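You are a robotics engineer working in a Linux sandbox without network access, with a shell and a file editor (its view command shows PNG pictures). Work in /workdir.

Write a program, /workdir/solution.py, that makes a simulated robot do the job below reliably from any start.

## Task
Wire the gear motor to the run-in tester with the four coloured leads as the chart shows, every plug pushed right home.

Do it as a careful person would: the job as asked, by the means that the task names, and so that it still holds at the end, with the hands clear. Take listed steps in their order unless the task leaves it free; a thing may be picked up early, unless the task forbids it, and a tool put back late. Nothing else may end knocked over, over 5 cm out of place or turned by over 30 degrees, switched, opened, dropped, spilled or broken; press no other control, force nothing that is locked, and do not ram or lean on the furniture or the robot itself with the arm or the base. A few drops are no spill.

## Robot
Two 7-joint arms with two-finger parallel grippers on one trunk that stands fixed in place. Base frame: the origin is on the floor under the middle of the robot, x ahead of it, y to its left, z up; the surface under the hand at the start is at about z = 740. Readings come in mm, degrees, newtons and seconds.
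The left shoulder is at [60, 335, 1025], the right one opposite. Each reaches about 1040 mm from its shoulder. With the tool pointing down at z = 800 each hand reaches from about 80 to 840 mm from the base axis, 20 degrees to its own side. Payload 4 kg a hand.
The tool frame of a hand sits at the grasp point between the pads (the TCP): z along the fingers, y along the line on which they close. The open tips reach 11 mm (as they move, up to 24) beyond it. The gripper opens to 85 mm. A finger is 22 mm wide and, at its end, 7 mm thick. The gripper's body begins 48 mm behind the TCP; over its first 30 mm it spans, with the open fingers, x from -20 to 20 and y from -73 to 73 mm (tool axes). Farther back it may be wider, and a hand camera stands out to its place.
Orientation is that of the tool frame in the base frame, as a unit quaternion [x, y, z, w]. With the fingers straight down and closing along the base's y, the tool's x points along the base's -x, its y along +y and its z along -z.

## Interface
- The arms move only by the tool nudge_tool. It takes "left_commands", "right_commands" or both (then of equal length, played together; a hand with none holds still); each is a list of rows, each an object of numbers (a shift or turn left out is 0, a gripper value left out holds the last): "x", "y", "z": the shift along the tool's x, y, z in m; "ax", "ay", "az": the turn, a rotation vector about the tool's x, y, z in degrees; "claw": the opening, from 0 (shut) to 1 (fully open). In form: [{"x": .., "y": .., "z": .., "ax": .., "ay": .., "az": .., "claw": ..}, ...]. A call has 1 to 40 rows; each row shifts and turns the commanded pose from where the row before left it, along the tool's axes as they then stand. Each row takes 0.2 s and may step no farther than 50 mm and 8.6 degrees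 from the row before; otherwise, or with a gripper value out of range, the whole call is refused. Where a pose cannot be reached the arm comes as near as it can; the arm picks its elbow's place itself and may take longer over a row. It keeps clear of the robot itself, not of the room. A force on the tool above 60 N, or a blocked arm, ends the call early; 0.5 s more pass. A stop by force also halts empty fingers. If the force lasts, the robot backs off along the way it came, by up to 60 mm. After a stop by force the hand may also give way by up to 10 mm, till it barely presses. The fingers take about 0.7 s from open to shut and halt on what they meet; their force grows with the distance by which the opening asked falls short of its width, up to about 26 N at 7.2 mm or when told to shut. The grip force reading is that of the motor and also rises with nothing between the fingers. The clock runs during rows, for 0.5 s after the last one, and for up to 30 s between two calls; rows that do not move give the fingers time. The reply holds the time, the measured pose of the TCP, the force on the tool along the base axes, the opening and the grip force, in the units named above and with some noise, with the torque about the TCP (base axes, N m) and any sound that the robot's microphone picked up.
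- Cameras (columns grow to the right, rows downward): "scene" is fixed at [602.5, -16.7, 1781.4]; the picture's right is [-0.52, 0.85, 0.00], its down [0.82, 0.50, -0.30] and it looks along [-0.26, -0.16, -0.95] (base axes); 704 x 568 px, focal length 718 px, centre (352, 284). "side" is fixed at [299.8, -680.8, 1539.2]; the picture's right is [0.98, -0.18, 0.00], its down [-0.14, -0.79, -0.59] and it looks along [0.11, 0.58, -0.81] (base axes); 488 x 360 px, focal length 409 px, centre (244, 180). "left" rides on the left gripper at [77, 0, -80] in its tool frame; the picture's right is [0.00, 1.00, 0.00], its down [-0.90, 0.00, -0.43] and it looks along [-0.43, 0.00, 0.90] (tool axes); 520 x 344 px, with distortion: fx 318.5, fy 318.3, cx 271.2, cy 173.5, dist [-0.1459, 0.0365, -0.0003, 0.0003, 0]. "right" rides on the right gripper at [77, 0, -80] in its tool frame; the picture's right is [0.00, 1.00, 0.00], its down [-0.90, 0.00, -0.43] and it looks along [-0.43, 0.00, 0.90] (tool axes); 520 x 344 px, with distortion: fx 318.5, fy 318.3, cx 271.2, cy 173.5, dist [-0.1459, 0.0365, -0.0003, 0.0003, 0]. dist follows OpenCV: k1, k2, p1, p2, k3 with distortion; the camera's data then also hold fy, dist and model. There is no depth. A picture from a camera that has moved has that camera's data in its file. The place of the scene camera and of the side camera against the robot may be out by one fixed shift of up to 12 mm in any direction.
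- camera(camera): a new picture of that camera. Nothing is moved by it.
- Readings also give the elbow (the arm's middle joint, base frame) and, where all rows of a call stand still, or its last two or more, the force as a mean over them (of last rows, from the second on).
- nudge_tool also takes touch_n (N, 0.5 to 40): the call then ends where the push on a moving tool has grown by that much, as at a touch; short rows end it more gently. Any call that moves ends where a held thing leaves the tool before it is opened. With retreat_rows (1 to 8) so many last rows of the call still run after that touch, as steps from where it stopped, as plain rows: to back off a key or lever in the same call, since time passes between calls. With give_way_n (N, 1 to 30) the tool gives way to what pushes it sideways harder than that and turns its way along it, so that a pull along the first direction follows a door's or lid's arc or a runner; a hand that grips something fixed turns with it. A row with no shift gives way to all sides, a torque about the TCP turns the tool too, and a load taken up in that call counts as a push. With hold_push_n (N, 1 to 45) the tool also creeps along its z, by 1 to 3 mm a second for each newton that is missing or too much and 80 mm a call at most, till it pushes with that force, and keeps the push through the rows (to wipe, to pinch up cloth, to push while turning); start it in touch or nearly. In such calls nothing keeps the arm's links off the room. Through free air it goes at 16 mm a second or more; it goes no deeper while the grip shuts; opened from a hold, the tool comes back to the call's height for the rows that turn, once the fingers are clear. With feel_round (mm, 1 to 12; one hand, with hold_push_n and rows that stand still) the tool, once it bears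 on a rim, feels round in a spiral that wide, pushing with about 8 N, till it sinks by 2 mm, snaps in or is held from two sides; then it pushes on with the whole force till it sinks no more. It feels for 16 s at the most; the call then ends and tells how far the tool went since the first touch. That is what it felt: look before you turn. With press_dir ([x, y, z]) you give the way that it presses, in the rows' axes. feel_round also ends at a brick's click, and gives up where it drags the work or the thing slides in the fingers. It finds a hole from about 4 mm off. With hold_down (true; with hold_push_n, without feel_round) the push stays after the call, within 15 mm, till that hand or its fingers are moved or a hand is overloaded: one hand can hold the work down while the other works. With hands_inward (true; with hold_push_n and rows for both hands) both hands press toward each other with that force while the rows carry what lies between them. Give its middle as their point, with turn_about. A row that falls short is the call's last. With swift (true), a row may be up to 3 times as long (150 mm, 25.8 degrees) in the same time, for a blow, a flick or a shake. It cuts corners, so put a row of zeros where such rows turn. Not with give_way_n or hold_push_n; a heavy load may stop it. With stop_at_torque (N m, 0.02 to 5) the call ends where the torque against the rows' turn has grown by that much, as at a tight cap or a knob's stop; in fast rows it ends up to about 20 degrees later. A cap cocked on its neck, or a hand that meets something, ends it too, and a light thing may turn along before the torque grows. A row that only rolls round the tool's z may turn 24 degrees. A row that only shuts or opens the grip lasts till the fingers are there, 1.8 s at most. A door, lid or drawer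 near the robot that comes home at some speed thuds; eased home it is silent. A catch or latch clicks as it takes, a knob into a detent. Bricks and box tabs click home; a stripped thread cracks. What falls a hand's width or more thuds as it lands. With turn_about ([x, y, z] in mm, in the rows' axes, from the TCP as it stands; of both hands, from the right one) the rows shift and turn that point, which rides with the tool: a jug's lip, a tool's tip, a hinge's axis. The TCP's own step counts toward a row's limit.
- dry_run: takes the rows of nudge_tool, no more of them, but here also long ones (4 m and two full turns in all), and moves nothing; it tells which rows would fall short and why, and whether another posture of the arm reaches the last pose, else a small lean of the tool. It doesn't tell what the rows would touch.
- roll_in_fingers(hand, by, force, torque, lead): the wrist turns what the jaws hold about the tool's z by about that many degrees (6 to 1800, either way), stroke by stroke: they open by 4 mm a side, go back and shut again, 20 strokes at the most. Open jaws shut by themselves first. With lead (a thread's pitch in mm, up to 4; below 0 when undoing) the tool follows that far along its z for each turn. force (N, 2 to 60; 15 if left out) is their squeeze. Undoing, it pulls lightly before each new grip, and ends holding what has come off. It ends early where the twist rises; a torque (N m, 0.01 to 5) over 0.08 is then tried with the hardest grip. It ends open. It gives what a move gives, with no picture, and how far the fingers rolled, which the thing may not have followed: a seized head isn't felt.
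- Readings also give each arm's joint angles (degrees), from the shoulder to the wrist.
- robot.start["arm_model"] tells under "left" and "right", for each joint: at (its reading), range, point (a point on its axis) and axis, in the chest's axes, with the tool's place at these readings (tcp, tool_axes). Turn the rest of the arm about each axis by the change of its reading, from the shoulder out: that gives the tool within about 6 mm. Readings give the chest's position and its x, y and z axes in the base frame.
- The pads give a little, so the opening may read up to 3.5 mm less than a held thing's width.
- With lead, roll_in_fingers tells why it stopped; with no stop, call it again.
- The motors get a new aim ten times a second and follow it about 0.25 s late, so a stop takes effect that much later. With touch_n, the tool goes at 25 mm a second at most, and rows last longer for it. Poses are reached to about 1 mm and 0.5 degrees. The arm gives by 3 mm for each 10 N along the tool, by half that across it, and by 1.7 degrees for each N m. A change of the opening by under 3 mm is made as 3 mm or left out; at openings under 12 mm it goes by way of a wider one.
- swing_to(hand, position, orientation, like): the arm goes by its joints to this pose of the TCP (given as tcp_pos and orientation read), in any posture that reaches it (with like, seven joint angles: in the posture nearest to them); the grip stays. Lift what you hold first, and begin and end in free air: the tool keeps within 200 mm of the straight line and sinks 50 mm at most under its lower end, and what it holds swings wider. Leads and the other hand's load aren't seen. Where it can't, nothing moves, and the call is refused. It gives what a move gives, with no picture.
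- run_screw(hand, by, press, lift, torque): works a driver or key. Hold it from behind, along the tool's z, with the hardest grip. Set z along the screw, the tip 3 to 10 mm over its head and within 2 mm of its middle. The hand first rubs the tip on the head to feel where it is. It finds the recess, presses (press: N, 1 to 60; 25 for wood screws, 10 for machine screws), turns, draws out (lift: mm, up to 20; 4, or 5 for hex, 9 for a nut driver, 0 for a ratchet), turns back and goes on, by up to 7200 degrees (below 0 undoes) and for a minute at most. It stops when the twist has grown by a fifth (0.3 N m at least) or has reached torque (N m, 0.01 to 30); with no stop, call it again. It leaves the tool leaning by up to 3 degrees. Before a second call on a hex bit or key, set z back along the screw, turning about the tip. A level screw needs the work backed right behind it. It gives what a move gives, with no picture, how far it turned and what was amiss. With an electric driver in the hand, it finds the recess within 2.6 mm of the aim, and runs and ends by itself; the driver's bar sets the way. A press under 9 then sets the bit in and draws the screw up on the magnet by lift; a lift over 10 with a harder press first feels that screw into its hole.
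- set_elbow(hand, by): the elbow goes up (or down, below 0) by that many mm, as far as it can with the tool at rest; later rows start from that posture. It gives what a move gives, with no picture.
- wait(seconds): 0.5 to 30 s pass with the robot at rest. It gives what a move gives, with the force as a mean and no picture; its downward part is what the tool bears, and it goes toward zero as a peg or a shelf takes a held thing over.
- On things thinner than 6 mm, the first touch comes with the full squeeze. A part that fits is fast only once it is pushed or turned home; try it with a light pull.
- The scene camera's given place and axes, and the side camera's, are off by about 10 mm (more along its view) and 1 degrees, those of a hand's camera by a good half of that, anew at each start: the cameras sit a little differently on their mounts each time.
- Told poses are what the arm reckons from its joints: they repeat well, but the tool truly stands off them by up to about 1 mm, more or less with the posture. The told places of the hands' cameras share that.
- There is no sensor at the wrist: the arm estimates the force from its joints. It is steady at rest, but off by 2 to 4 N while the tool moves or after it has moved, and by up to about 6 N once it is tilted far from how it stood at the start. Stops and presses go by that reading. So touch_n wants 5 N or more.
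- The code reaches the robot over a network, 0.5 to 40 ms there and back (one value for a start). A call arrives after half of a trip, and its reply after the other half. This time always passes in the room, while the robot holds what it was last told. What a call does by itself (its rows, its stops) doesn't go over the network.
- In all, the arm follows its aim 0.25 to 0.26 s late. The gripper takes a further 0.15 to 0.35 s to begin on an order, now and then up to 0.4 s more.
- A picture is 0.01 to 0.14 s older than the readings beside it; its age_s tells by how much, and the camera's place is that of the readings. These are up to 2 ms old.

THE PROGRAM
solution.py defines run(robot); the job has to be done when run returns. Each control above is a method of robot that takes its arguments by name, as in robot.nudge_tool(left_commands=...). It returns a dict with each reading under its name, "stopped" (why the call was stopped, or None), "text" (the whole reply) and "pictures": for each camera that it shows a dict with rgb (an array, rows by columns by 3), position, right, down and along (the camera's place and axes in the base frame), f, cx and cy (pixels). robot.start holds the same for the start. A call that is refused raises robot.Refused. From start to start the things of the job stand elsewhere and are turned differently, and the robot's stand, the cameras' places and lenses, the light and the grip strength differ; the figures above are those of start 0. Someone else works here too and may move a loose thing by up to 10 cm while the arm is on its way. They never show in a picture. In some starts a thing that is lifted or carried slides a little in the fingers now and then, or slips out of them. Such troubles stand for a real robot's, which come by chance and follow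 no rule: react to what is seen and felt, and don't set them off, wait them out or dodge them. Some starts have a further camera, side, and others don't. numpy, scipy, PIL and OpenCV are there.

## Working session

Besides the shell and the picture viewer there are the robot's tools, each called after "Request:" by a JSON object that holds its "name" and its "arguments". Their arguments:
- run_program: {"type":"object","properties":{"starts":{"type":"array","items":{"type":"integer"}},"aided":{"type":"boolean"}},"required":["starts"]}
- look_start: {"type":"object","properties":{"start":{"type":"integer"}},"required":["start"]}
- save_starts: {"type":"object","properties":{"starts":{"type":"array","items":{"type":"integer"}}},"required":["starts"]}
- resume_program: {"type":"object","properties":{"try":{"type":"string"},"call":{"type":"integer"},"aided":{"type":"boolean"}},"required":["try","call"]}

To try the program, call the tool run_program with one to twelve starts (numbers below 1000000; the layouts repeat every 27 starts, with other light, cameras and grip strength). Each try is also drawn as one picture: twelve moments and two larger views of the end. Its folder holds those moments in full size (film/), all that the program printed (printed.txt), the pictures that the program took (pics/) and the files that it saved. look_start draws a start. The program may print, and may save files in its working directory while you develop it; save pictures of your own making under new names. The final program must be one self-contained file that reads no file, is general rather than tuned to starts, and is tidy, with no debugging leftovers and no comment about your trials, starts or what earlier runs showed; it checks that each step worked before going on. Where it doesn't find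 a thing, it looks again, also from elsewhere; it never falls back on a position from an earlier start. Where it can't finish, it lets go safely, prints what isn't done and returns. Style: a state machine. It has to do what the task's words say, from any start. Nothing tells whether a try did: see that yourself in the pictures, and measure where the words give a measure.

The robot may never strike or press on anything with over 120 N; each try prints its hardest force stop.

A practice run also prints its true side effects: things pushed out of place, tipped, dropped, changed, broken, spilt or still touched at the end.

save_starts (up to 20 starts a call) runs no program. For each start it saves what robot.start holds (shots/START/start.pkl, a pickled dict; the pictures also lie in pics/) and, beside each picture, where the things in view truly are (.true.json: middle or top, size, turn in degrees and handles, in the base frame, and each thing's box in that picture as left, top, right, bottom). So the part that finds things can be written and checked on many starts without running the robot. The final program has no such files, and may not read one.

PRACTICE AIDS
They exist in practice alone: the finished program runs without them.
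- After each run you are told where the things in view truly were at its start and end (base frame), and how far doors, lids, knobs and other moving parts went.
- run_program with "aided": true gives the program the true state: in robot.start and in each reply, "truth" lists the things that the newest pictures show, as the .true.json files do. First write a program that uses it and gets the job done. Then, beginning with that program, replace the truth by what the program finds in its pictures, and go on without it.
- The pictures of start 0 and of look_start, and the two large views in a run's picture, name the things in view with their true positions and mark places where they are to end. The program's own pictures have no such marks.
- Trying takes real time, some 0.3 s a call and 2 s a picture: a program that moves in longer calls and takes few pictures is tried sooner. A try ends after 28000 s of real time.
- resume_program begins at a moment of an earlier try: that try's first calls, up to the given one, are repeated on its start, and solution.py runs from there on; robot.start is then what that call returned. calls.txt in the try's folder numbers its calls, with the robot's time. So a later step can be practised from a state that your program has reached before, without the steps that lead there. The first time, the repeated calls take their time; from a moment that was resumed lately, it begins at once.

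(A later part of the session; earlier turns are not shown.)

```bash
cd /workdir && cat src/80_job.py
```

```text
# ---------------------------------------------------------------- the job

Option = collections.namedtuple('Option', 'cost state colour hand near far buried')


class Job:
    """A state machine: each state is a method that returns the next one."""

    def __init__(self, robot):
        self.rig = Rig(robot)
        self.hands = self.left, self.right = self.rig.hands
        self.bench = self.top = self.wiring = None
        self.leads, self.wired = {}, {}
        self.colour = self.first = self.near = self.far = self.buried = None
        self.failures, self.pushes = collections.Counter(), collections.Counter()
        self.patience = PATIENCE
        self.trouble = self.troubled_state = None

    # ---- getting to know the bench

    def turn_wrists(self):
        """Take the posture in which the wrists can turn through all the poses of the job."""
        poses = {hand: Pose(np.array([710.0, hand.side * 330 + 50, 1250]), 192, -60) for hand in self.hands}
        self.rig.go(poses)
        for hand in self.hands:
            self.rig.swing(hand, poses[hand], TURNED_POSTURE)
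        return self.find_units

    def find_units(self):
        rows = {}
        for x, y in (500, -75), (420, -155), (580, 5), (420, 5), (580, -155):
            self.rig.go({hand: Pose.looking([x, y + hand.side * 170, TABLE_Z + 100], 330, 180, -5) for hand in self.hands}, pause=1)
            for hand in self.hands:
                for row in find_socket_rows(self.rig.look(hand)):
                    rows.setdefault(self.left if row[0, 2] < TABLE_Z + 98 else self.right, row)
            if len(rows) == 2:
                break
        else:
            raise Trouble('the tester or the motor does not show')
        aside = {hand: Pose(np.array([380, rows[hand][:, 1].mean() + hand.side * 220, TABLE_Z + 310]), 180, 0) for hand in self.hands}
        self.rig.go(aside)
        for hand, kind in zip(self.hands, ('tester', 'motor')):
            hand.unit = self.measure_unit(hand, kind, rows[hand])
            self.rig.go({hand: aside[hand]})
        self.bench = Bench(self.left.unit, self.right.unit)
        return self.read_chart

    def measure_unit(self, hand, kind, rough_row):
        """Look at a row of sockets from all round, which gives its place and the camera's mounting error."""
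        middle, sightings = rough_row.mean(0), []
        for outward, tilt, distance in CALIBRATION_VIEWS:
            pose = Pose.looking(middle, distance + 12 * (self.failures[self.find_units] % 4), hand.facing(outward), tilt)
            if not (hand.reaches(pose) and self.rig.move({hand: pose}, pause=1)):
                continue
            view = self.rig.look(hand)
            for row in find_socket_rows(view):
                sockets = [measure_socket(view, place) for place in row]
                if np.linalg.norm(row.mean(0) - middle) < 50 and all(socket is not None for socket in sockets):
                    sightings.append((view, view.project(np.array(sockets))))
        if len(sightings) < 4:
            raise Trouble(f'the sockets of the {kind} show in too few pictures')
        row, hand.mount, misfit = calibrate(sightings, rough_row)
        if misfit > 1.0:
            raise Trouble(f'the pictures of the {kind} do not agree')
        return Unit(kind, row, socket_labels(sightings[0][0], row))

    def read_chart(self):
        """Match the names on the chart, which stands behind the units, with those at the sockets."""
        sheet = self.bench.place(240, 0, 150)
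        for left, distance in CHART_VIEWS:
            hand = self.left if left > 0 else self.right
            self.rig.go({hand: Pose.looking(sheet + [0, left, 0], distance, 180, -42)}, pause=1)
            self.wiring = read_wiring(self.rig.look(hand), sheet, [each.labels for each in self.bench.units])
            self.rest([hand])
            if self.wiring:
                return self.survey
        raise Trouble('the chart is not legible')

    def survey(self):
        """Find the leads that are still to be wired; where a plug doesn't show, look from other places too."""
        self.rest(self.hands)
        wanted = [colour for colour in COLOURS if colour not in self.wired]
        if not wanted:
            return self.inspect_all
        most = -1
        for view in np.roll(SURVEY_VIEWS, -self.failures[self.choose], axis=0):
            top = self.look_over(*view)
            leads = {lead.colour: lead for lead in map(top.lead, wanted) if lead}
            count = sum(len(lead.plugs) for lead in leads.values())
            if count > most:
                most, self.top, self.leads = count, top, leads
            if most == 2 * len(wanted):
                break
        return self.choose

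    def choose(self):
        """Settle on the lead, the plug and the hand to go on with."""
        options = [option for lead in self.leads.values() for option in self.options(lead)]
        if not options:
            raise Trouble('no plug shows that a hand could take')
        choice = min(options, key=lambda option: option.cost + 200 * self.failures[option.colour, option.hand])
        _, state, self.colour, self.first, self.near, self.far, self.buried = choice
        self.rest([self.partner(self.first)])
        return state

    def options(self, lead):
        """The ways to begin on a lead; the cheapest takes both plugs of one that has no other lying on it."""
        others = self.others(lead.colour)
        clutter, under = Clutter.of(others), self.top.buried(lead, others)
        buried = under.any()
        for hand, (near, order) in itertools.product(self.hands, zip(lead.plugs, (1, -1))):
            far = next((plug for plug in lead.plugs if plug is not near), None)
            if not (far and not buried and hand.side * (near.middle - far.middle)[1] > 380
                    and self.bench.grasp(self.partner(hand), far, clutter)):
                far = None
            cost = buried * (450 - under[::order].argmax() / 3) - clutter.room(near) / 10
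            if self.bench.grasp(hand, near, clutter):
                yield Option(cost + (0 if far else 100), self.take_first, lead.colour, hand, near, far, buried)
            elif self.bench.upright_grasp(hand, near, clutter):
                yield Option(cost + 350 - hand.side * near.middle[1] / 10, self.shift_plug, lead.colour, hand, near, None, buried)

    # ---- taking up a lead

    def shift_plug(self):
        """Move a plug that lies awkwardly to where it can be taken properly."""
        hand, clutter = self.first, Clutter.of(self.others(self.colour))
        taker = self.left if heading(self.near.azimuth)[1] > 0 else self.right
        pose = self.bench.upright_grasp(hand, self.near, clutter)
        goal = self.bench.better_place(hand, pose, self.near, taker, clutter)
        if not goal:
            raise Trouble(f'there is no better place for the {self.colour} plug')
        self.rig.go({hand: self.bench.above(pose)})
        self.rig.go({hand: Pose(np.r_[pose.point[:2], hand.pose.point[2]], pose.azimuth, pose.tilt)}, opening=PICK_OPENING)
        self.shut_on_plug(hand, pose)
        self.rig.go({hand: pose.shifted(UP * 30)}, step=15)
        self.rig.go({hand: hand.pose.shifted([goal.point[0] - pose.point[0], 0, 0])}, step=20)
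        self.set_down(hand, goal)
        self.failures[self.colour, hand] += 1
        self.patience -= 1
        return self.survey if self.patience > 0 else self.finish

    def take_first(self):
        self.take_plug(self.first, self.near, leeway=25)
        return self.take_second if self.far else self.pull_free if self.buried or self.failures[self.colour] > 1 else self.draw_out

    def pull_free(self):
        """Pull the lead out lengthwise and low; lifted, it would take along whatever lies across it."""
        hand = self.first
        for ahead, aside, up, outward, tilt in PULLING_PATH:
            self.rig.go({hand: Pose(self.bench.place(ahead, hand.side * aside, up), hand.facing(outward), tilt)}, step=15, pause=1)
        return self.draw_out

    def draw_out(self):
        """Lift the lead by one plug until it hangs free, then lay the other plug where it can be taken."""
        hand, second = self.first, self.partner(self.first)
        self.far = self.bench.free_spot(second, hand.side * np.array([-60, -30, 0]), Clutter.of(self.others(self.colour)))
        foot = self.far.middle - UP * PLUG_RADIUS - [0, hand.side * 30, 0]
        self.rig.go({hand: self.bench.above(hand.pose)}, step=25)
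        for ahead, aside, up, outward, tilt in HANGING_PATH:
            self.rig.go({hand: Pose(foot + [ahead, hand.side * aside, up], hand.facing(outward), tilt)}, step=25, pause=2)
        return self.take_second

    def take_second(self):
        self.hold_aside(self.first, self.far, 465)
        self.take_plug(self.partner(self.first), self.far)
        return self.carry

    # ---- plugging it in

    def carry(self):
        self.pushes[self.colour] = 0
        self.approach(self.sockets(self.colour))
        self.rig.go({hand: hand.over(socket, 25) for hand, socket in self.sockets(self.colour).items()}, step=25, pause=1)
        return self.find_holes

    def find_holes(self):
        for hand, socket in self.sockets(self.colour).items():
            self.find_hole(hand, socket)
        return self.push_home

    def push_home(self):
        self.pushes[self.colour] += 1
        for hand, socket in self.sockets(self.colour).items():
            self.push_in(hand, socket)
        self.release(self.hands)
        return self.inspect

    def inspect(self):
        views = {hand: self.rig.look(hand) for hand in self.hands}
        return self.survey if self.is_finished(self.colour, views) else self.take_again

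    def inspect_all(self):
        """Come back with free hands and see that every plug is still home."""
        middles = {hand: hand.unit.middle for hand in self.hands}
        self.approach(middles, RELEASE_OPENING)
        self.rig.go({hand: withdrawn(seated_pose(middle + UP * 10, hand.pose.azimuth)) for hand, middle in middles.items()}, pause=1)
        views = {hand: self.rig.look(hand) for hand in self.hands}
        self.colour = next((colour for colour in COLOURS if not self.is_finished(colour, views)), None)
        return self.take_again if self.colour else self.finish

    def take_again(self):
        """Take hold of the standing plugs of a lead that isn't home, to push once more or to begin anew."""
        del self.wired[self.colour]
        self.approach(self.sockets(self.colour), RELEASE_OPENING)
        for hand, socket in self.sockets(self.colour).items():
            pose = seated_pose(socket + UP * 3, hand.pose.azimuth)
            self.rig.go({hand: withdrawn(pose)})
            self.rig.go({hand: pose}, step=5, pause=1, touch_n=12)
            self.rig.set_jaws([hand], 0)
            hand.grip = NOMINAL_GRIP
        if not all(map(self.rig.holds_plug, self.hands)):
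            raise Trouble(f'a {self.colour} plug is out of its socket')
        return self.push_home

    # ---- troubles and the end

    def recover(self, state, trouble):
        """The state to go on with after a trouble."""
        print('Trouble:', trouble)
        self.trouble, self.troubled_state = trouble, state
        self.failures.update([state, self.colour, (self.colour, self.first)])
        self.patience -= 1
        if state == self.finish and self.failures[state] > 2:
            return self.let_go
        if state == self.finish or self.patience <= 0:
            return self.finish
        return self.regroup if self.wiring else state

    def regroup(self):
        """Free the hands that have no proper hold and go on with what is left."""
        holders = self.holders()
        blamed, attempt = self.trouble.hand, self.failures[self.colour] % 3
        if len(holders) == 1 and blamed not in holders and self.troubled_state == self.take_second and attempt == 1:
            return self.take_second
        self.lift(holders)
        if len(holders) == 2:
            loose = blamed or self.hands[attempt % 2]
            self.first, self.far = self.partner(loose), self.put_down(loose)
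            return self.take_second
        if holders and blamed not in holders and attempt:
            self.first = holders[0]
            return self.draw_out
        if holders:
            self.put_down(holders[0])
        return self.survey

    def finish(self):
        """Lay down whatever is still held and take the hands clear."""
        if self.bench:
            holders = self.holders()
            self.lift(holders)
            for hand in holders:
                self.put_down(hand)
            self.rest(self.hands)
        return self.report

    def let_go(self):
        self.rig.set_jaws(self.hands, FULL_OPENING)
        return self.report

    def report(self):
        undone = [colour for colour in COLOURS if not self.wired.get(colour)]
        if undone:
            print(f"Not done: these leads were not seen to be home at both ends: {', '.join(undone)}.")
        else:
            print('All four leads are wired as the chart shows.')

    # ---- steps that the states are made of

    def partner(self, hand):
        return self.left if hand is self.right else self.right

    def others(self, colour):
        return [lead for lead in self.leads.values() if lead.colour != colour]

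    def sockets(self, colour):
        return {hand: hand.unit.sockets[number] for hand, number in zip(self.hands, self.wiring[colour])}

    def rest(self, hands, opening=FULL_OPENING):
        """Put hands aside, with the elbows where the joints have most room."""
        poses = {hand: Pose(np.array([380.0, hand.side * 480, TABLE_Z + 320]), 180, 0) for hand in hands}
        self.rig.move({hand: self.bench.above(hand.pose) for hand in hands})
        self.rig.move(poses, opening=opening)
        for hand in hands:
            if np.abs(self.rig.reading(hand, 'joint angles') - REST_POSTURE).max() > 12:
                self.rig.swing(hand, poses[hand], REST_POSTURE)
            if hand.opening != opening:
                self.rig.set_jaws([hand], opening)

    def look_over(self, ahead, aside, up):
        """The whole strip of bench in front of the units, from two pictures of each hand."""
        shots = []
        for spots in (330, -110), (110, -330):
            self.rig.go({hand: Pose.placing(CAMERA_IN_TOOL, self.bench.place(ahead, left + aside, up), 180, 13)
                         for hand, left in zip(self.hands, spots)}, pause=1)
            shots += [(self.rig.look(hand), hand.opening) for hand in self.hands]
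        return TopView(shots, self.bench.units, self.bench.place(-290, -560, 0), self.bench.place(60, 560, 0), self.bench.z + 5)

    def look_at(self, hand, plug, distance):
        """The bench round a plug, as the hand sees it on its way to take that plug."""
        planned = self.bench.grasp(hand, plug, Clutter.of([]))
        pose = self.bench.close_look(plug, planned.azimuth if planned else hand.facing(90), distance)
        self.rig.go({hand: pose.shifted(UP * max(self.bench.z + 220 - pose.point[2], 0))}, opening=PICK_OPENING)
        self.rig.go({hand: pose}, pause=1)
        return TopView([(self.rig.look(hand), hand.opening)], self.bench.units,
                       plug.middle - 0.75 * distance, plug.middle + 0.75 * distance, self.bench.z + PLUG_RADIUS)

    def sight_plug(self, hand, expected):
        """A plug as it lies now, seen from close by, and the clutter round it."""
        aims = [(expected, CLOSE_LOOK)] + [(Plug(expected.at(along), expected.azimuth), WIDE_LOOK) for along in (-70, 50)]
        for _ in range(5):
            aim, distance = aims.pop(0)
            top = self.look_at(hand, aim, distance)
            plug = min(top.plugs(self.colour), key=lambda plug: np.linalg.norm(plug.middle - expected.middle), default=None)
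            if plug and distance == CLOSE_LOOK and np.linalg.norm(plug.middle - aim.middle) < 30:
                return plug, Clutter(*top.clutter(plug))
            if plug:
                aims = [(plug, CLOSE_LOOK)]
            if not aims:
                break
        raise Trouble(f'the {self.colour} plug is not where it lay')

    def take_plug(self, hand, expected, leeway=np.inf):
        plug, clutter = self.sight_plug(hand, expected)
        if np.linalg.norm(plug.middle - expected.middle) > leeway:
            raise Trouble(f'the {self.colour} lead has been moved')
        pose = self.bench.grasp(hand, plug, clutter)
        if not pose:
            raise Trouble(f'the {self.colour} plug does not lie free')
        self.shut_on_plug(hand, pose)
        tip = plug.middle + heading(pose.azimuth) * PIN_TIP
        hand.grip = Grip((tip - hand.pose.point) @ hand.axes * [1, 0, 1], hand.pose.tilt)
        self.rig.go({hand: pose.shifted(UP * 50)}, step=20, pause=1)
        self.check_grip(hand)

    def shut_on_plug(self, hand, pose):
        self.rig.go({hand: pose.shifted(UP * 22)}, opening=PICK_OPENING, pause=1)
        self.rig.go({hand: pose}, step=4, pause=1, touch_n=9)
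        self.rig.set_jaws([hand], 0)
        if not self.rig.holds_plug(hand):
            raise Trouble(f'the fingers missed the {self.colour} plug')

    def check_grip(self, hand):
        """See how the plug sits in the fingers."""
        view = self.rig.look(hand)
        grip = measure_grip(view, hand.grip)
        if not (grip and grip.is_firm() and self.rig.holds_plug(hand)):
            raise Trouble(f'the {hand.name} hand has no proper hold of the {self.colour} plug', hand)
        hand.grip = grip
        return view

    def hold_aside(self, hand, far, span):
        """Hold one plug out of the other arm's way, with the cable slack."""
        place = np.array([min(hand.pose.point[0], self.bench.middle[0] - 110), far.middle[1] + hand.side * span, self.bench.z + 110])
        self.rig.go({hand: Pose(place, hand.facing(70), -10)}, step=30)

    def approach(self, places, opening=None):
        """Bring both hands high in front of places on their units."""
        self.rig.go({hand: Pose(np.r_[(places[hand] + heading(azimuth) * 105)[:2], self.bench.z + 230], azimuth, -10)
                     for hand, azimuth in plugging_azimuths(places).items()}, step=25, opening=opening)

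    def find_hole(self, hand, place):
        """Lower the pin into its socket; if it lands beside the hole, feel for that."""
        for _ in range(3):
            view = self.check_grip(hand)
            socket = measure_socket(view, place)
            socket = place if socket is None else socket
            self.rig.go({hand: hand.over(socket, 5)}, step=10, pause=2)
            self.rig.move({hand: hand.over(socket, -10)}, step=1.0, touch_n=11)
            landing = hand.depth_in(socket)
            if landing < PIN_ENTERED:
                self.rig.feel_round(hand)
            if hand.depth_in(socket) > max(PIN_ENTERED, min(landing + 3, 6)) and self.rig.holds_plug(hand):
                return
            hand.grip = hand.grip.landed(landing)
            self.rig.go({hand: hand.pose.shifted(UP * 8)}, step=4)
            self.rig.go({hand: hand.over(socket, 25)}, step=10, pause=1)
        raise Trouble(f'the {self.colour} pin does not find its socket', hand)

    def push_in(self, hand, socket):
        """The arm is springy, so aiming beyond the seat gives a firm push; it grows until the plug snaps home."""
        aim = hand.pose.shifted(-UP * (np.clip(PIN_LENGTH - hand.depth_in(socket), 0, 12) + OVERPUSH))
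        for _ in range(3):
            self.rig.move({hand: aim}, step=2, pause=2)
            depth, sprung, snapped = hand.depth_in(socket), (hand.pose.point - aim.point)[2], self.rig.heard('snap')
            if snapped or self.rig.reply['stopped'] or sprung > MOST_SPRUNG:
                break
            aim = aim.shifted(-UP * 3)
        if not self.rig.reply['stopped']:
            self.rig.move({hand: hand.pose.shifted(UP * max(sprung - 1, 0))}, step=3)
        if not snapped and depth < PIN_LENGTH - 4:
            raise Trouble(f'the {self.colour} plug does not go home', hand)

    def is_finished(self, colour, views):
        """Note whether both plugs of a lead are home; True also where more pushing would not help."""
        self.wired[colour] = all(is_home(views[hand], socket) for hand, socket in self.sockets(colour).items())
        return self.wired[colour] or self.pushes[colour] >= 3

    def set_down(self, hand, pose):
        self.rig.go({hand: pose.shifted(UP * 25)}, step=25)
        self.rig.move({hand: pose}, step=4, touch_n=7)
        self.release([hand])

    def release(self, hands):
        """Open the fingers and draw them off whatever they were at."""
        self.rig.set_jaws(hands, RELEASE_OPENING)
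        self.rig.move({hand: withdrawn(hand.pose) if hand.pose.point[2] > self.bench.z + 70 else hand.pose.shifted(UP * 25)
                       for hand in hands}, step=15, pause=1)

    def holders(self):
        """The hands that hold a plug, once the others are put aside."""
        self.rig.wait(1.0)
        holders = [hand for hand in self.hands if self.rig.holds_plug(hand)]
        for hand in self.hands:
            if hand not in holders and hand.opening < FULL_OPENING:
                self.release([hand])
                self.rest([hand])
        return holders

    def lift(self, holders):
        """Draw held plugs up, out of their sockets if they are in any, and bring them in front of the units."""
        for hand in holders:
            self.rig.move({hand: hand.pose.shifted(UP * 35)}, step=6)
        if holders:
            self.rig.move({hand: self.bench.above(hand.pose) for hand in holders}, step=25)

    def put_down(self, hand):
        """Lay a held plug on a free spot on the hand's own side; the plug as it then lies."""
        lefts = hand.side * np.clip(hand.side * self.bench.middle[1] + np.array([220, 260, 300]), 20, 400)
        spot = self.bench.free_spot(hand, lefts, Clutter.of(self.others(self.colour)))
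        pose = self.bench.pose_at(spot, spot.azimuth, PICK_TILT, HIGH_GRIP)
        if self.rig.holds_plug(self.partner(hand)):
            self.hold_aside(self.partner(hand), spot, 400)
        elif not self.rig.move({hand: self.bench.above(pose)}, step=25):
            self.rest([hand], 0)
        self.rig.go({hand: self.bench.above(pose)}, step=25)
        self.set_down(hand, pose)
        return spot


def run(robot):
    job = Job(robot)
    state = job.turn_wrists
    while state:
        try:
            state = state()
        except Trouble as trouble:
            state = job.recover(state, trouble)
        except robot.Refused as refusal:
            state = job.recover(state, Trouble(f'the robot refused a call ({refusal})'))
```

```bash
cd /workdir && cat src/20_view.py src/30_sockets.py src/35_bench.py src/40_colour.py src/45_leads.py
```

```text
# ---------------------------------------------------------------- pictures

class View:
    """A hand camera's picture together with the model of that camera."""

    def __init__(self, picture, tool_point, mount):
        self.rgb = picture['rgb'].astype(np.float32)
        self.focal = np.array([picture['f'], picture.get('fy', picture['f'])], float)
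        self.centre = np.array([picture['cx'], picture['cy']], float) - 0.5
        self.dist = np.array(picture.get('dist', np.zeros(5)), float)
        axes = np.array([picture['right'], picture['down'], picture['along']], float).T
        self.told_position = np.array(picture['position'], float)
        self.told_axes = Rotation.from_matrix(axes).as_matrix()
        self.tool_point, self.tool_axes = tool_point, self.told_axes @ CAMERA_AXES_IN_TOOL.T
        self.remount(mount)

    def remount(self, mount):
        """Correct the told camera pose by a shift and a turn in its own axes."""
        self.position = self.told_position + self.told_axes @ mount[:3]
        self.axes = self.told_axes @ Rotation.from_rotvec(mount[3:], degrees=True).as_matrix()

    def from_tool(self, points):
        return self.tool_point + np.asarray(points, float) @ self.tool_axes.T

    def to_tool(self, points):
        return (np.asarray(points, float) - self.tool_point) @ self.tool_axes

    def project(self, points):
        q = (np.asarray(points, float) - self.position) @ self.axes
        depth = np.maximum(q[..., 2], 1e-3)
        x, y = q[..., 0] / depth, q[..., 1] / depth
        k1, k2, p1, p2, k3 = self.dist
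        r2 = np.minimum(x * x + y * y, 2.0)
        gain = 1 + r2 * (k1 + r2 * (k2 + r2 * k3))
        u = x * gain + 2 * p1 * x * y + p2 * (r2 + 2 * x * x)
        v = y * gain + p1 * (r2 + 2 * y * y) + 2 * p2 * x * y
        return np.stack([u, v], -1) * self.focal + self.centre

    def rays(self, pixels):
        pixels = np.asarray(pixels, float)
        bent = ((pixels - self.centre) / self.focal).reshape(-1, 1, 2)
        flat = cv2.undistortPointsIter(bent, np.eye(3), self.dist, None, None, (3, 30, 1e-9)).reshape(pixels.shape)
        return unit(np.concatenate([flat, np.ones_like(flat[..., :1])], -1) @ self.axes.T)

    def on_level(self, pixels, z):
        rays = self.rays(pixels)
        return self.position + rays * (z - self.position[2]) / np.minimum(rays[..., 2:], -1e-3)

    def sees(self, points, margin=1):
        pixels = self.project(points)
        size = np.array(self.rgb.shape[1::-1])
        return np.all((pixels >= margin) & (pixels <= size - 1 - margin), -1)

    def sample(self, points, image=None):
        """The picture's values at a two-dimensional array of points."""
        pixels = np.clip(self.project(points), -1e4, 1e4).astype(np.float32)
        return cv2.remap(self.rgb if image is None else image, pixels, None, cv2.INTER_LINEAR,
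                         borderMode=cv2.BORDER_REPLICATE)


# ---------------------------------------------------------------- sockets

def find_socket_rows(view):
    """The rows of four sockets in a picture, as rough places, the green earth socket last."""
    z = TABLE_Z + np.mean(list(PANEL_HEIGHT.values()))
    middle = view.on_level(view.centre, z)
    span = min(400.0, 1.3 * np.linalg.norm(view.position - middle))
    step = span / 450
    grid = level_grid(middle - span, middle + span, z, step)
    top = cv2.GaussianBlur(view.sample(grid), (0, 0), 0.8)
    blue = top[..., 2]
    size = int(34 / step) | 1
    paper = cv2.morphologyEx(blue, cv2.MORPH_CLOSE, np.ones((size, size), np.uint8))
    dark = ((blue < 0.68 * paper) & view.sees(grid)).astype(np.uint8)
    discs = []
    for outline in cv2.findContours(dark, cv2.RETR_CCOMP, cv2.CHAIN_APPROX_NONE)[0]:
        area = -cv2.contourArea(outline, True) * step ** 2
        (col, row), radius = cv2.minEnclosingCircle(outline)
        if not 70 < area < 900 or area < 0.74 * np.pi * (radius * step) ** 2:
            continue
        colour = cv2.getRectSubPix(top, (int(1.4 * radius),) * 2, (col, row)).mean((0, 1))
        discs.append((grid[0, 0] + [row * step, col * step, 0], radius * step, colour[1] / (colour[2] + 5)))
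    rows = []
    for (earth, radius, greenness), (first, _, _) in itertools.permutations(discs, 2):
        pitch = np.linalg.norm(first - earth) / 3
        if greenness < 1.4 or not 3.4 < pitch / radius < 5.4:
            continue
        row = np.linspace(first, earth, 4)
        if all(min(np.linalg.norm(disc[0] - place) for disc in discs) < 0.07 * pitch for place in row[1:3]):
            rows.append(view.position + (row - view.position) * SOCKET_PITCH / pitch)
    return rows


def measure_socket(view, place):
    """The middle of a socket's disc, on the level of the rough place; None where its rim doesn't show."""
    angles = np.linspace(0, 2 * np.pi, 60, endpoint=False)
    spokes = np.stack([np.cos(angles), np.sin(angles), 0 * angles], -1)
    radii = np.arange(4.6, 12.5, 0.1)
    place = np.array(place, float)
    for _ in range(4):
        points = place + spokes[:, None] * radii[:, None]
        if not view.sees(points).all():
            return None
        profiles = ndimage.gaussian_filter1d(view.sample(points)[..., 2], 2, axis=1)
        disc, paper = np.median(profiles[:, :12]), np.percentile(profiles[:, -20:], 70, axis=1)
        bright = profiles > ((disc + paper) / 2)[:, None]
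        good = (paper > 1.4 * disc + 5) & (paper > 0.7 * np.median(paper)) & ~bright[:, 0]
        if good.sum() < 30:
            return None
        rim, model = radii[bright.argmax(1)][good], np.c_[spokes[good, :2], np.ones(good.sum())]
        fit = least_squares(lambda p: model @ p - rim, [0, 0, SOCKET_RADIUS], loss='cauchy', f_scale=0.15)
        place[:2] += fit.x[:2]
    round_enough = (np.abs(fit.fun) < 0.4).sum() >= 30 and abs(fit.x[2] - SOCKET_RADIUS) < 1.2
    return place if round_enough else None


def socket_row(middle, turn):
    return np.asarray(middle) + np.outer([-1.5, -0.5, 0.5, 1.5], heading(turn)) * SOCKET_PITCH


def calibrate(sightings, rough_row):
    """The socket row, the camera's mounting error and the misfit in pixels, from views of that row."""
    def misfit(p):
        errors = [p[4:7] * 0.03, p[7:] * 0.4]
        for view, pixels in sightings:
            view.remount(p[4:])
            errors.append((view.project(socket_row(p[:3], p[3])) - pixels).ravel())
        return np.concatenate(errors)

    guess = np.r_[rough_row.mean(0), azimuth_of(rough_row[3] - rough_row[0]), np.zeros(6)]
    fit = least_squares(misfit, guess, loss='soft_l1', f_scale=0.5)
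    return socket_row(fit.x[:3], fit.x[3]), fit.x[4:], np.sqrt(np.mean(fit.fun[6:] ** 2))


# ---------------------------------------------------------------- the two units

class Unit:
    """The tester or the motor: its row of sockets, their labels and the boxes that it fills."""

    def __init__(self, kind, sockets, labels):
        self.sockets, self.labels = sockets, labels
        self.middle = sockets.mean(0)
        left = unit(sockets[0] - sockets[-1])
        self.axes = np.array([np.cross(left, UP), left, UP]).T
        self.foot = self.middle - UP * PANEL_HEIGHT[kind]
        self.boxes = np.array(UNIT_BOXES[kind], float).reshape(-1, 3, 2)

    def distance(self, points):
        """How far each point is from the unit."""
        local = ((np.asarray(points) - self.foot) @ self.axes)[..., None, :]
        outside = np.maximum(np.maximum(self.boxes[..., 0] - local, local - self.boxes[..., 1]), 0)
        return np.linalg.norm(outside, axis=-1).min(-1)

    def corners(self):
        return [self.foot + np.array(list(itertools.product(*box))) @ self.axes.T for box in self.boxes]


def finger_outlines(opening):
    """Corners of two solids, in the tool's frame, that enclose the fingers."""
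    half, tip = opening / 2, FINGER_TIP - 13 * (opening / FULL_OPENING) ** 2
    sections = (tip, half - 1, half + 9), (tip - 38, half - 2, half + 14), (tip - 60, half - 25, min(half + 40, 75))
    corners = [(x, y, z) for x in (-12, 12) for z, inner, outer in sections for y in (inner, outer)]
    return [np.array(corners) * [1, side, 1] for side in (1, -1)]


def open_area(view, opening, units):
    """The pixels that show neither a finger nor a unit."""
    mask = np.ones(view.rgb.shape[:2], np.float32)
    for corners in [view.from_tool(outline) for outline in finger_outlines(opening)] + \
                   [corners for each in units for corners in each.corners()]:
        shares = np.linspace(0, 1, 9)[:, None, None, None]
        points = (corners[:, None] * shares + corners * (1 - shares)).reshape(-1, 3)
        points = points[(points - view.position) @ view.axes[:, 2] > 15]
        if len(points):
            cv2.fillConvexPoly(mask, cv2.convexHull(np.clip(view.project(points), -3000, 3000).round().astype(np.int32)), 0)
    return mask


# ---------------------------------------------------------------- colours

def tints(log_rgb):
    """Lightness, red against green, and blue against yellow."""
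    red, green, blue = np.moveaxis(log_rgb, -1, 0)
    return np.stack([(red + green + blue) / 3, red - green, blue - (red + green) / 2], -1)


def tints_against_bench(view, usable, on_bench):
    """Each pixel's tints less those of the bare bench around it, and where the bench is bare."""
    image = tints(np.log(cv2.GaussianBlur(view.rgb, (0, 0), 0.6) + 10))
    seen = view.sees(on_bench) & (view.sample(on_bench, usable) > 0.5)
    usual = np.median(view.sample(on_bench, image)[seen] if seen.any() else image[usable > 0], 0)
    bench = np.broadcast_to(usual, image.shape)
    for limits in ([0.45, 0.07, 0.09], [0.2, 0.05, 0.05]):
        bare = (np.all(np.abs(cv2.blur(image - bench, (3, 3))) < limits, -1) * usable).astype(np.float32)
        weight = cv2.GaussianBlur(bare, (0, 0), 12)[..., None]
        bench = (cv2.GaussianBlur(image * bare[..., None], (0, 0), 12) + 0.01 * usual) / (weight + 0.01)
    return image - bench, bare


def hull_of_large_parts(mask):
    parts, count = ndimage.label(cv2.erode(mask, np.ones((3, 3), np.uint8)))
    large = np.flatnonzero(np.bincount(parts.ravel())[1:] > 0.015 * mask.size) + 1
    hull = np.zeros_like(mask)
    if len(large):
        cv2.fillConvexPoly(hull, cv2.convexHull(np.argwhere(np.isin(parts, large))[:, ::-1].astype(np.int32)), 1)
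    return hull


def ramp(values, low, high):
    return np.clip((values - low) / (high - low), 0, 1)


def colour_maps(image):
    """How much each pixel of tints against the bench looks like each lead, and like a gilt pin."""
    light, red, blue = np.moveaxis(image, -1, 0)
    green = ramp(-red - 1.5 * np.maximum(blue, 0), 0.12, 0.32)
    cool = ramp(blue, 0.03, 0.095)
    return {'green': green,
            'brown': ramp(red + 0.25 * blue, 0.04, 0.16),
            'black': ramp(-light, 0.35, 0.7) * ramp(blue, -0.03, 0.03) * (1 - green),
            'grey': cool * ramp(ndimage.minimum_filter(light, 3), -0.65, -0.4),
            'cool': cool,
            'pin': ramp(-blue - 1.5 * np.abs(red), 0.03, 0.16)}


# ---------------------------------------------------------------- leads on the bench

@dataclass
class Plug:
    """A plug that lies on the bench; the azimuth is the way its pin points."""
    middle: np.ndarray
    azimuth: float
    fit: float = 1.0

    def at(self, along, across=0.0):
        return self.middle + np.multiply.outer(along, heading(self.azimuth)) + np.multiply.outer(across, heading(self.azimuth + 90))

    def turned(self, yaw):
        """The plug once jaws that are turned against it have shut on it."""
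        return Plug(self.at(GRIP_ALONG + 0.06 * abs(yaw)) - heading(self.azimuth + yaw) * GRIP_ALONG, self.azimuth + yaw)

    def outline(self):
        return self.at(*patch(BODY_REAR, BODY_FRONT, -7, 7))

    def covers(self, points, rear, front, half_width):
        """Which points lie in a rectangle about the plug's axis."""
        along, across = ((points - self.middle) @ heading(self.azimuth + turn) for turn in (0, 90))
        return (along > rear) & (along < front) & (np.abs(across) < half_width)


@dataclass
class Lead:
    colour: str
    plugs: list
    cable: np.ndarray

    def line(self):
        """The middle line from the front of one plug's body to the front of the other's."""
        along = np.arange(BODY_FRONT, -PLUG_HALF, -1)
        return np.vstack([self.plugs[0].at(along), self.cable] + [plug.at(along[::-1]) for plug in self.plugs[1:]])


def patch(rear, front, right, left):
    along, across = np.meshgrid(np.linspace(rear, front, int((front - rear) / 1.5) + 2),
                                np.linspace(right, left, int((left - right) / 1.5) + 2))
    return np.array([along.ravel(), across.ravel()])


PLUG_PARTS = {'body': patch(BODY_REAR + 0.5, BODY_FRONT - 0.5, -6, 6),
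              'boot': patch(-PLUG_HALF, BODY_REAR - 1, -2, 2),
              'pin': patch(BODY_FRONT + 4, PLUG_HALF - 1, -1, 1),
              'around': np.hstack([patch(BODY_REAR, BODY_FRONT + 6, 9, 11), patch(BODY_REAR, BODY_FRONT + 6, -11, -9),
                                   patch(BODY_FRONT + 2, BODY_FRONT + 7, -8, 8),
                                   patch(-PLUG_HALF, BODY_REAR - 4, 6, 9), patch(-PLUG_HALF, BODY_REAR - 4, -9, -6)])}


class TopView:
    """A stretch of the bench from above, a pixel to the millimetre, put together from pictures."""

    def __init__(self, shots, units, low, high, z):
        self.grid = level_grid(low, high, z, 1.0)
        before_units = level_grid(units[0].foot - [200, 800, 0], units[0].foot + [0, 500, 0], z, 4.0)
        total, weights = 0.0, 0.0
        for view, opening in shots:
            usable = open_area(view, opening, units)
            image, bare = tints_against_bench(view, usable, before_units)
            usable *= hull_of_large_parts(bare)
            nearness = (200 / np.linalg.norm(self.grid - view.position, axis=-1)) ** 10
            weight = view.sample(self.grid, cv2.blur(usable, (3, 3))) ** 8 * view.sees(self.grid) * nearness
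            total, weights = total + view.sample(self.grid, image) * weight[..., None], weights + weight
        self.bench = weights > 1e-9
        self.tints = total / (weights[..., None] + 1e-10)
        self.maps = colour_maps(self.tints)
        self.smooth = {name: cv2.GaussianBlur(image, (0, 0), 1.0) for name, image in self.maps.items()}

    def read(self, image, points):
        return ndimage.map_coordinates(image, np.moveaxis((points - self.grid[0, 0])[..., :2], -1, 0), order=1)

    def cell(self, point):
        return tuple(np.clip(np.round(point - self.grid[0, 0])[:2].astype(int), 0, np.array(self.bench.shape) - 1))

    def likeness(self, plug, hue):
        body, boot, around = (self.share(plug, part, hue) for part in ('body', 'boot', 'around'))
        return (body - around + 0.25 * boot + 0.5 * self.share(plug, 'pin', 'pin')) / 1.75

    def share(self, plug, part, hue):
        return self.read(self.smooth[hue], plug.at(*PLUG_PARTS[part])).mean(-1)

    def shade(self, plug):
        """Black or grey, as told by the boot, which glares less than the body; None if that is hidden."""
        boot = plug.at(*PLUG_PARTS['boot'])
        if self.read(self.bench, boot).mean() < 0.7:
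            return None
        return 'black' if np.median(self.read(self.tints[..., 0], boot)) < -0.5 else 'grey'

    def fitted(self, guess, hue):
        def moved(p, fit=0.0):
            return Plug(guess.middle + [p[0], p[1], 0], guess.azimuth + 3 * p[2], fit)

        best = minimize(lambda p: -self.likeness(moved(p), hue), np.zeros(3), method='Nelder-Mead',
                        options={'initial_simplex': np.r_[np.zeros((1, 3)), 2 * np.eye(3)], 'xatol': 0.05, 'fatol': 1e-4})
        return moved(best.x, -best.fun)

    def plugs(self, colour):
        """The plugs of a colour, best fit first."""
        hue = 'cool' if colour in ('black', 'grey') else colour
        thick = (cv2.blur(self.maps[hue], (9, 9)) > 0.65) & (cv2.blur(self.maps[hue], (45, 45)) < 0.55)
        seeds, found = self.grid[::2, ::2][thick[::2, ::2]], []
        scores = np.array([self.likeness(Plug(seeds[:, None], azimuth), hue) for azimuth in range(0, 360, 12)])
        while (scores > 0.4).any():
            turn, seed = np.unravel_index(scores.argmax(), scores.shape)
            guess = Plug(seeds[seed], 12.0 * turn)
            scores[:, guess.covers(seeds, -PLUG_HALF, PLUG_HALF, PLUG_RADIUS + 2)] = 0
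            plug = self.fitted(guess, hue)
            if (plug.fit > 0.5 and self.share(plug, 'pin', 'pin') > 0.15 and (hue != 'cool' or self.shade(plug) == colour)
                    and all(np.linalg.norm(plug.middle - other.middle) > 12 for other in found)):
                found.append(plug)
        return sorted(found, key=lambda plug: -plug.fit)

    def trace(self, colour, start, end=None):
        """The middle line of a cable between two points, or as far as it shows, in steps of a millimetre."""
        cost = (0.03 + (1 - self.smooth[colour]) ** 2).ravel()
        cells = np.arange(cost.size).reshape(self.bench.shape)
        links = [(cells[:, :-1], cells[:, 1:], 1.0), (cells[:-1], cells[1:], 1.0),
                 (cells[:-1, :-1], cells[1:, 1:], 1.41), (cells[:-1, 1:], cells[1:, :-1], 1.41)]
        first, second, length = (np.concatenate([np.broadcast_to(link[k], link[0].shape).ravel() for link in links]) for k in range(3))
        graph = coo_matrix(((cost[first] + cost[second]) * length, (first, second)), (cost.size,) * 2)
        effort, before = dijkstra(graph, directed=False, indices=cells[self.cell(start)], return_predecessors=True)
        points = self.grid.reshape(-1, 3)
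        path = [np.argmax(np.linalg.norm(points - start, axis=1) - effort) if end is None else cells[self.cell(end)]]
        while before[path[-1]] >= 0:
            path.append(before[path[-1]])
        line = ndimage.gaussian_filter1d(points[path[::-1]], 2.5, axis=0, mode='nearest')
        run = np.r_[0, np.cumsum(np.linalg.norm(np.diff(line, axis=0), axis=1))]
        return np.stack([np.interp(np.arange(run[-1] + 1), run, axis) for axis in line.T], -1)

    def lead(self, colour):
        """The lead of a colour with those of its plugs that show; None if neither does."""
        plugs = self.plugs(colour)[:2]
        return Lead(colour, plugs, self.trace(colour, *(plug.at(-PLUG_HALF) for plug in plugs))) if plugs else None

    def clutter(self, plug):
        """Points of the cables and of the plug bodies that lie near a plug."""
        taken = (np.max([self.maps[hue] for hue in ('brown', 'green', 'cool')], 0) > 0.6).astype(np.uint8)
        taken[plug.covers(self.grid, -60, PLUG_HALF + 3, PLUG_RADIUS + 2)] = 0
        cables, bodies = (cv2.morphologyEx(taken, cv2.MORPH_OPEN, cv2.getStructuringElement(cv2.MORPH_ELLIPSE, (size, size)))
                          for size in (3, 12))
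        return self.grid[cables > 0], self.grid[bodies > 0]

    def buried(self, lead, others):
        """Which steps of a lead's line have one of the other leads lying on top."""
        line = lead.line()
        under = np.zeros(len(line), bool)
        for other in others:
            crossings, count = ndimage.label(cKDTree(other.line()).query(line)[0] < 2.0)
            own_tints, other_tints = (np.median(self.tints_at(each.cable), 0) for each in (lead, other))
            for crossing in range(1, count + 1):
                seen = self.tints_at(line[crossings == crossing]).mean(0)
                under[crossings == crossing] |= np.linalg.norm(seen - other_tints) < np.linalg.norm(seen - own_tints)
        return under

    def tints_at(self, points):
        return np.stack([self.read(self.tints[..., k], points) for k in range(3)], -1) * [1, 2, 3]
```

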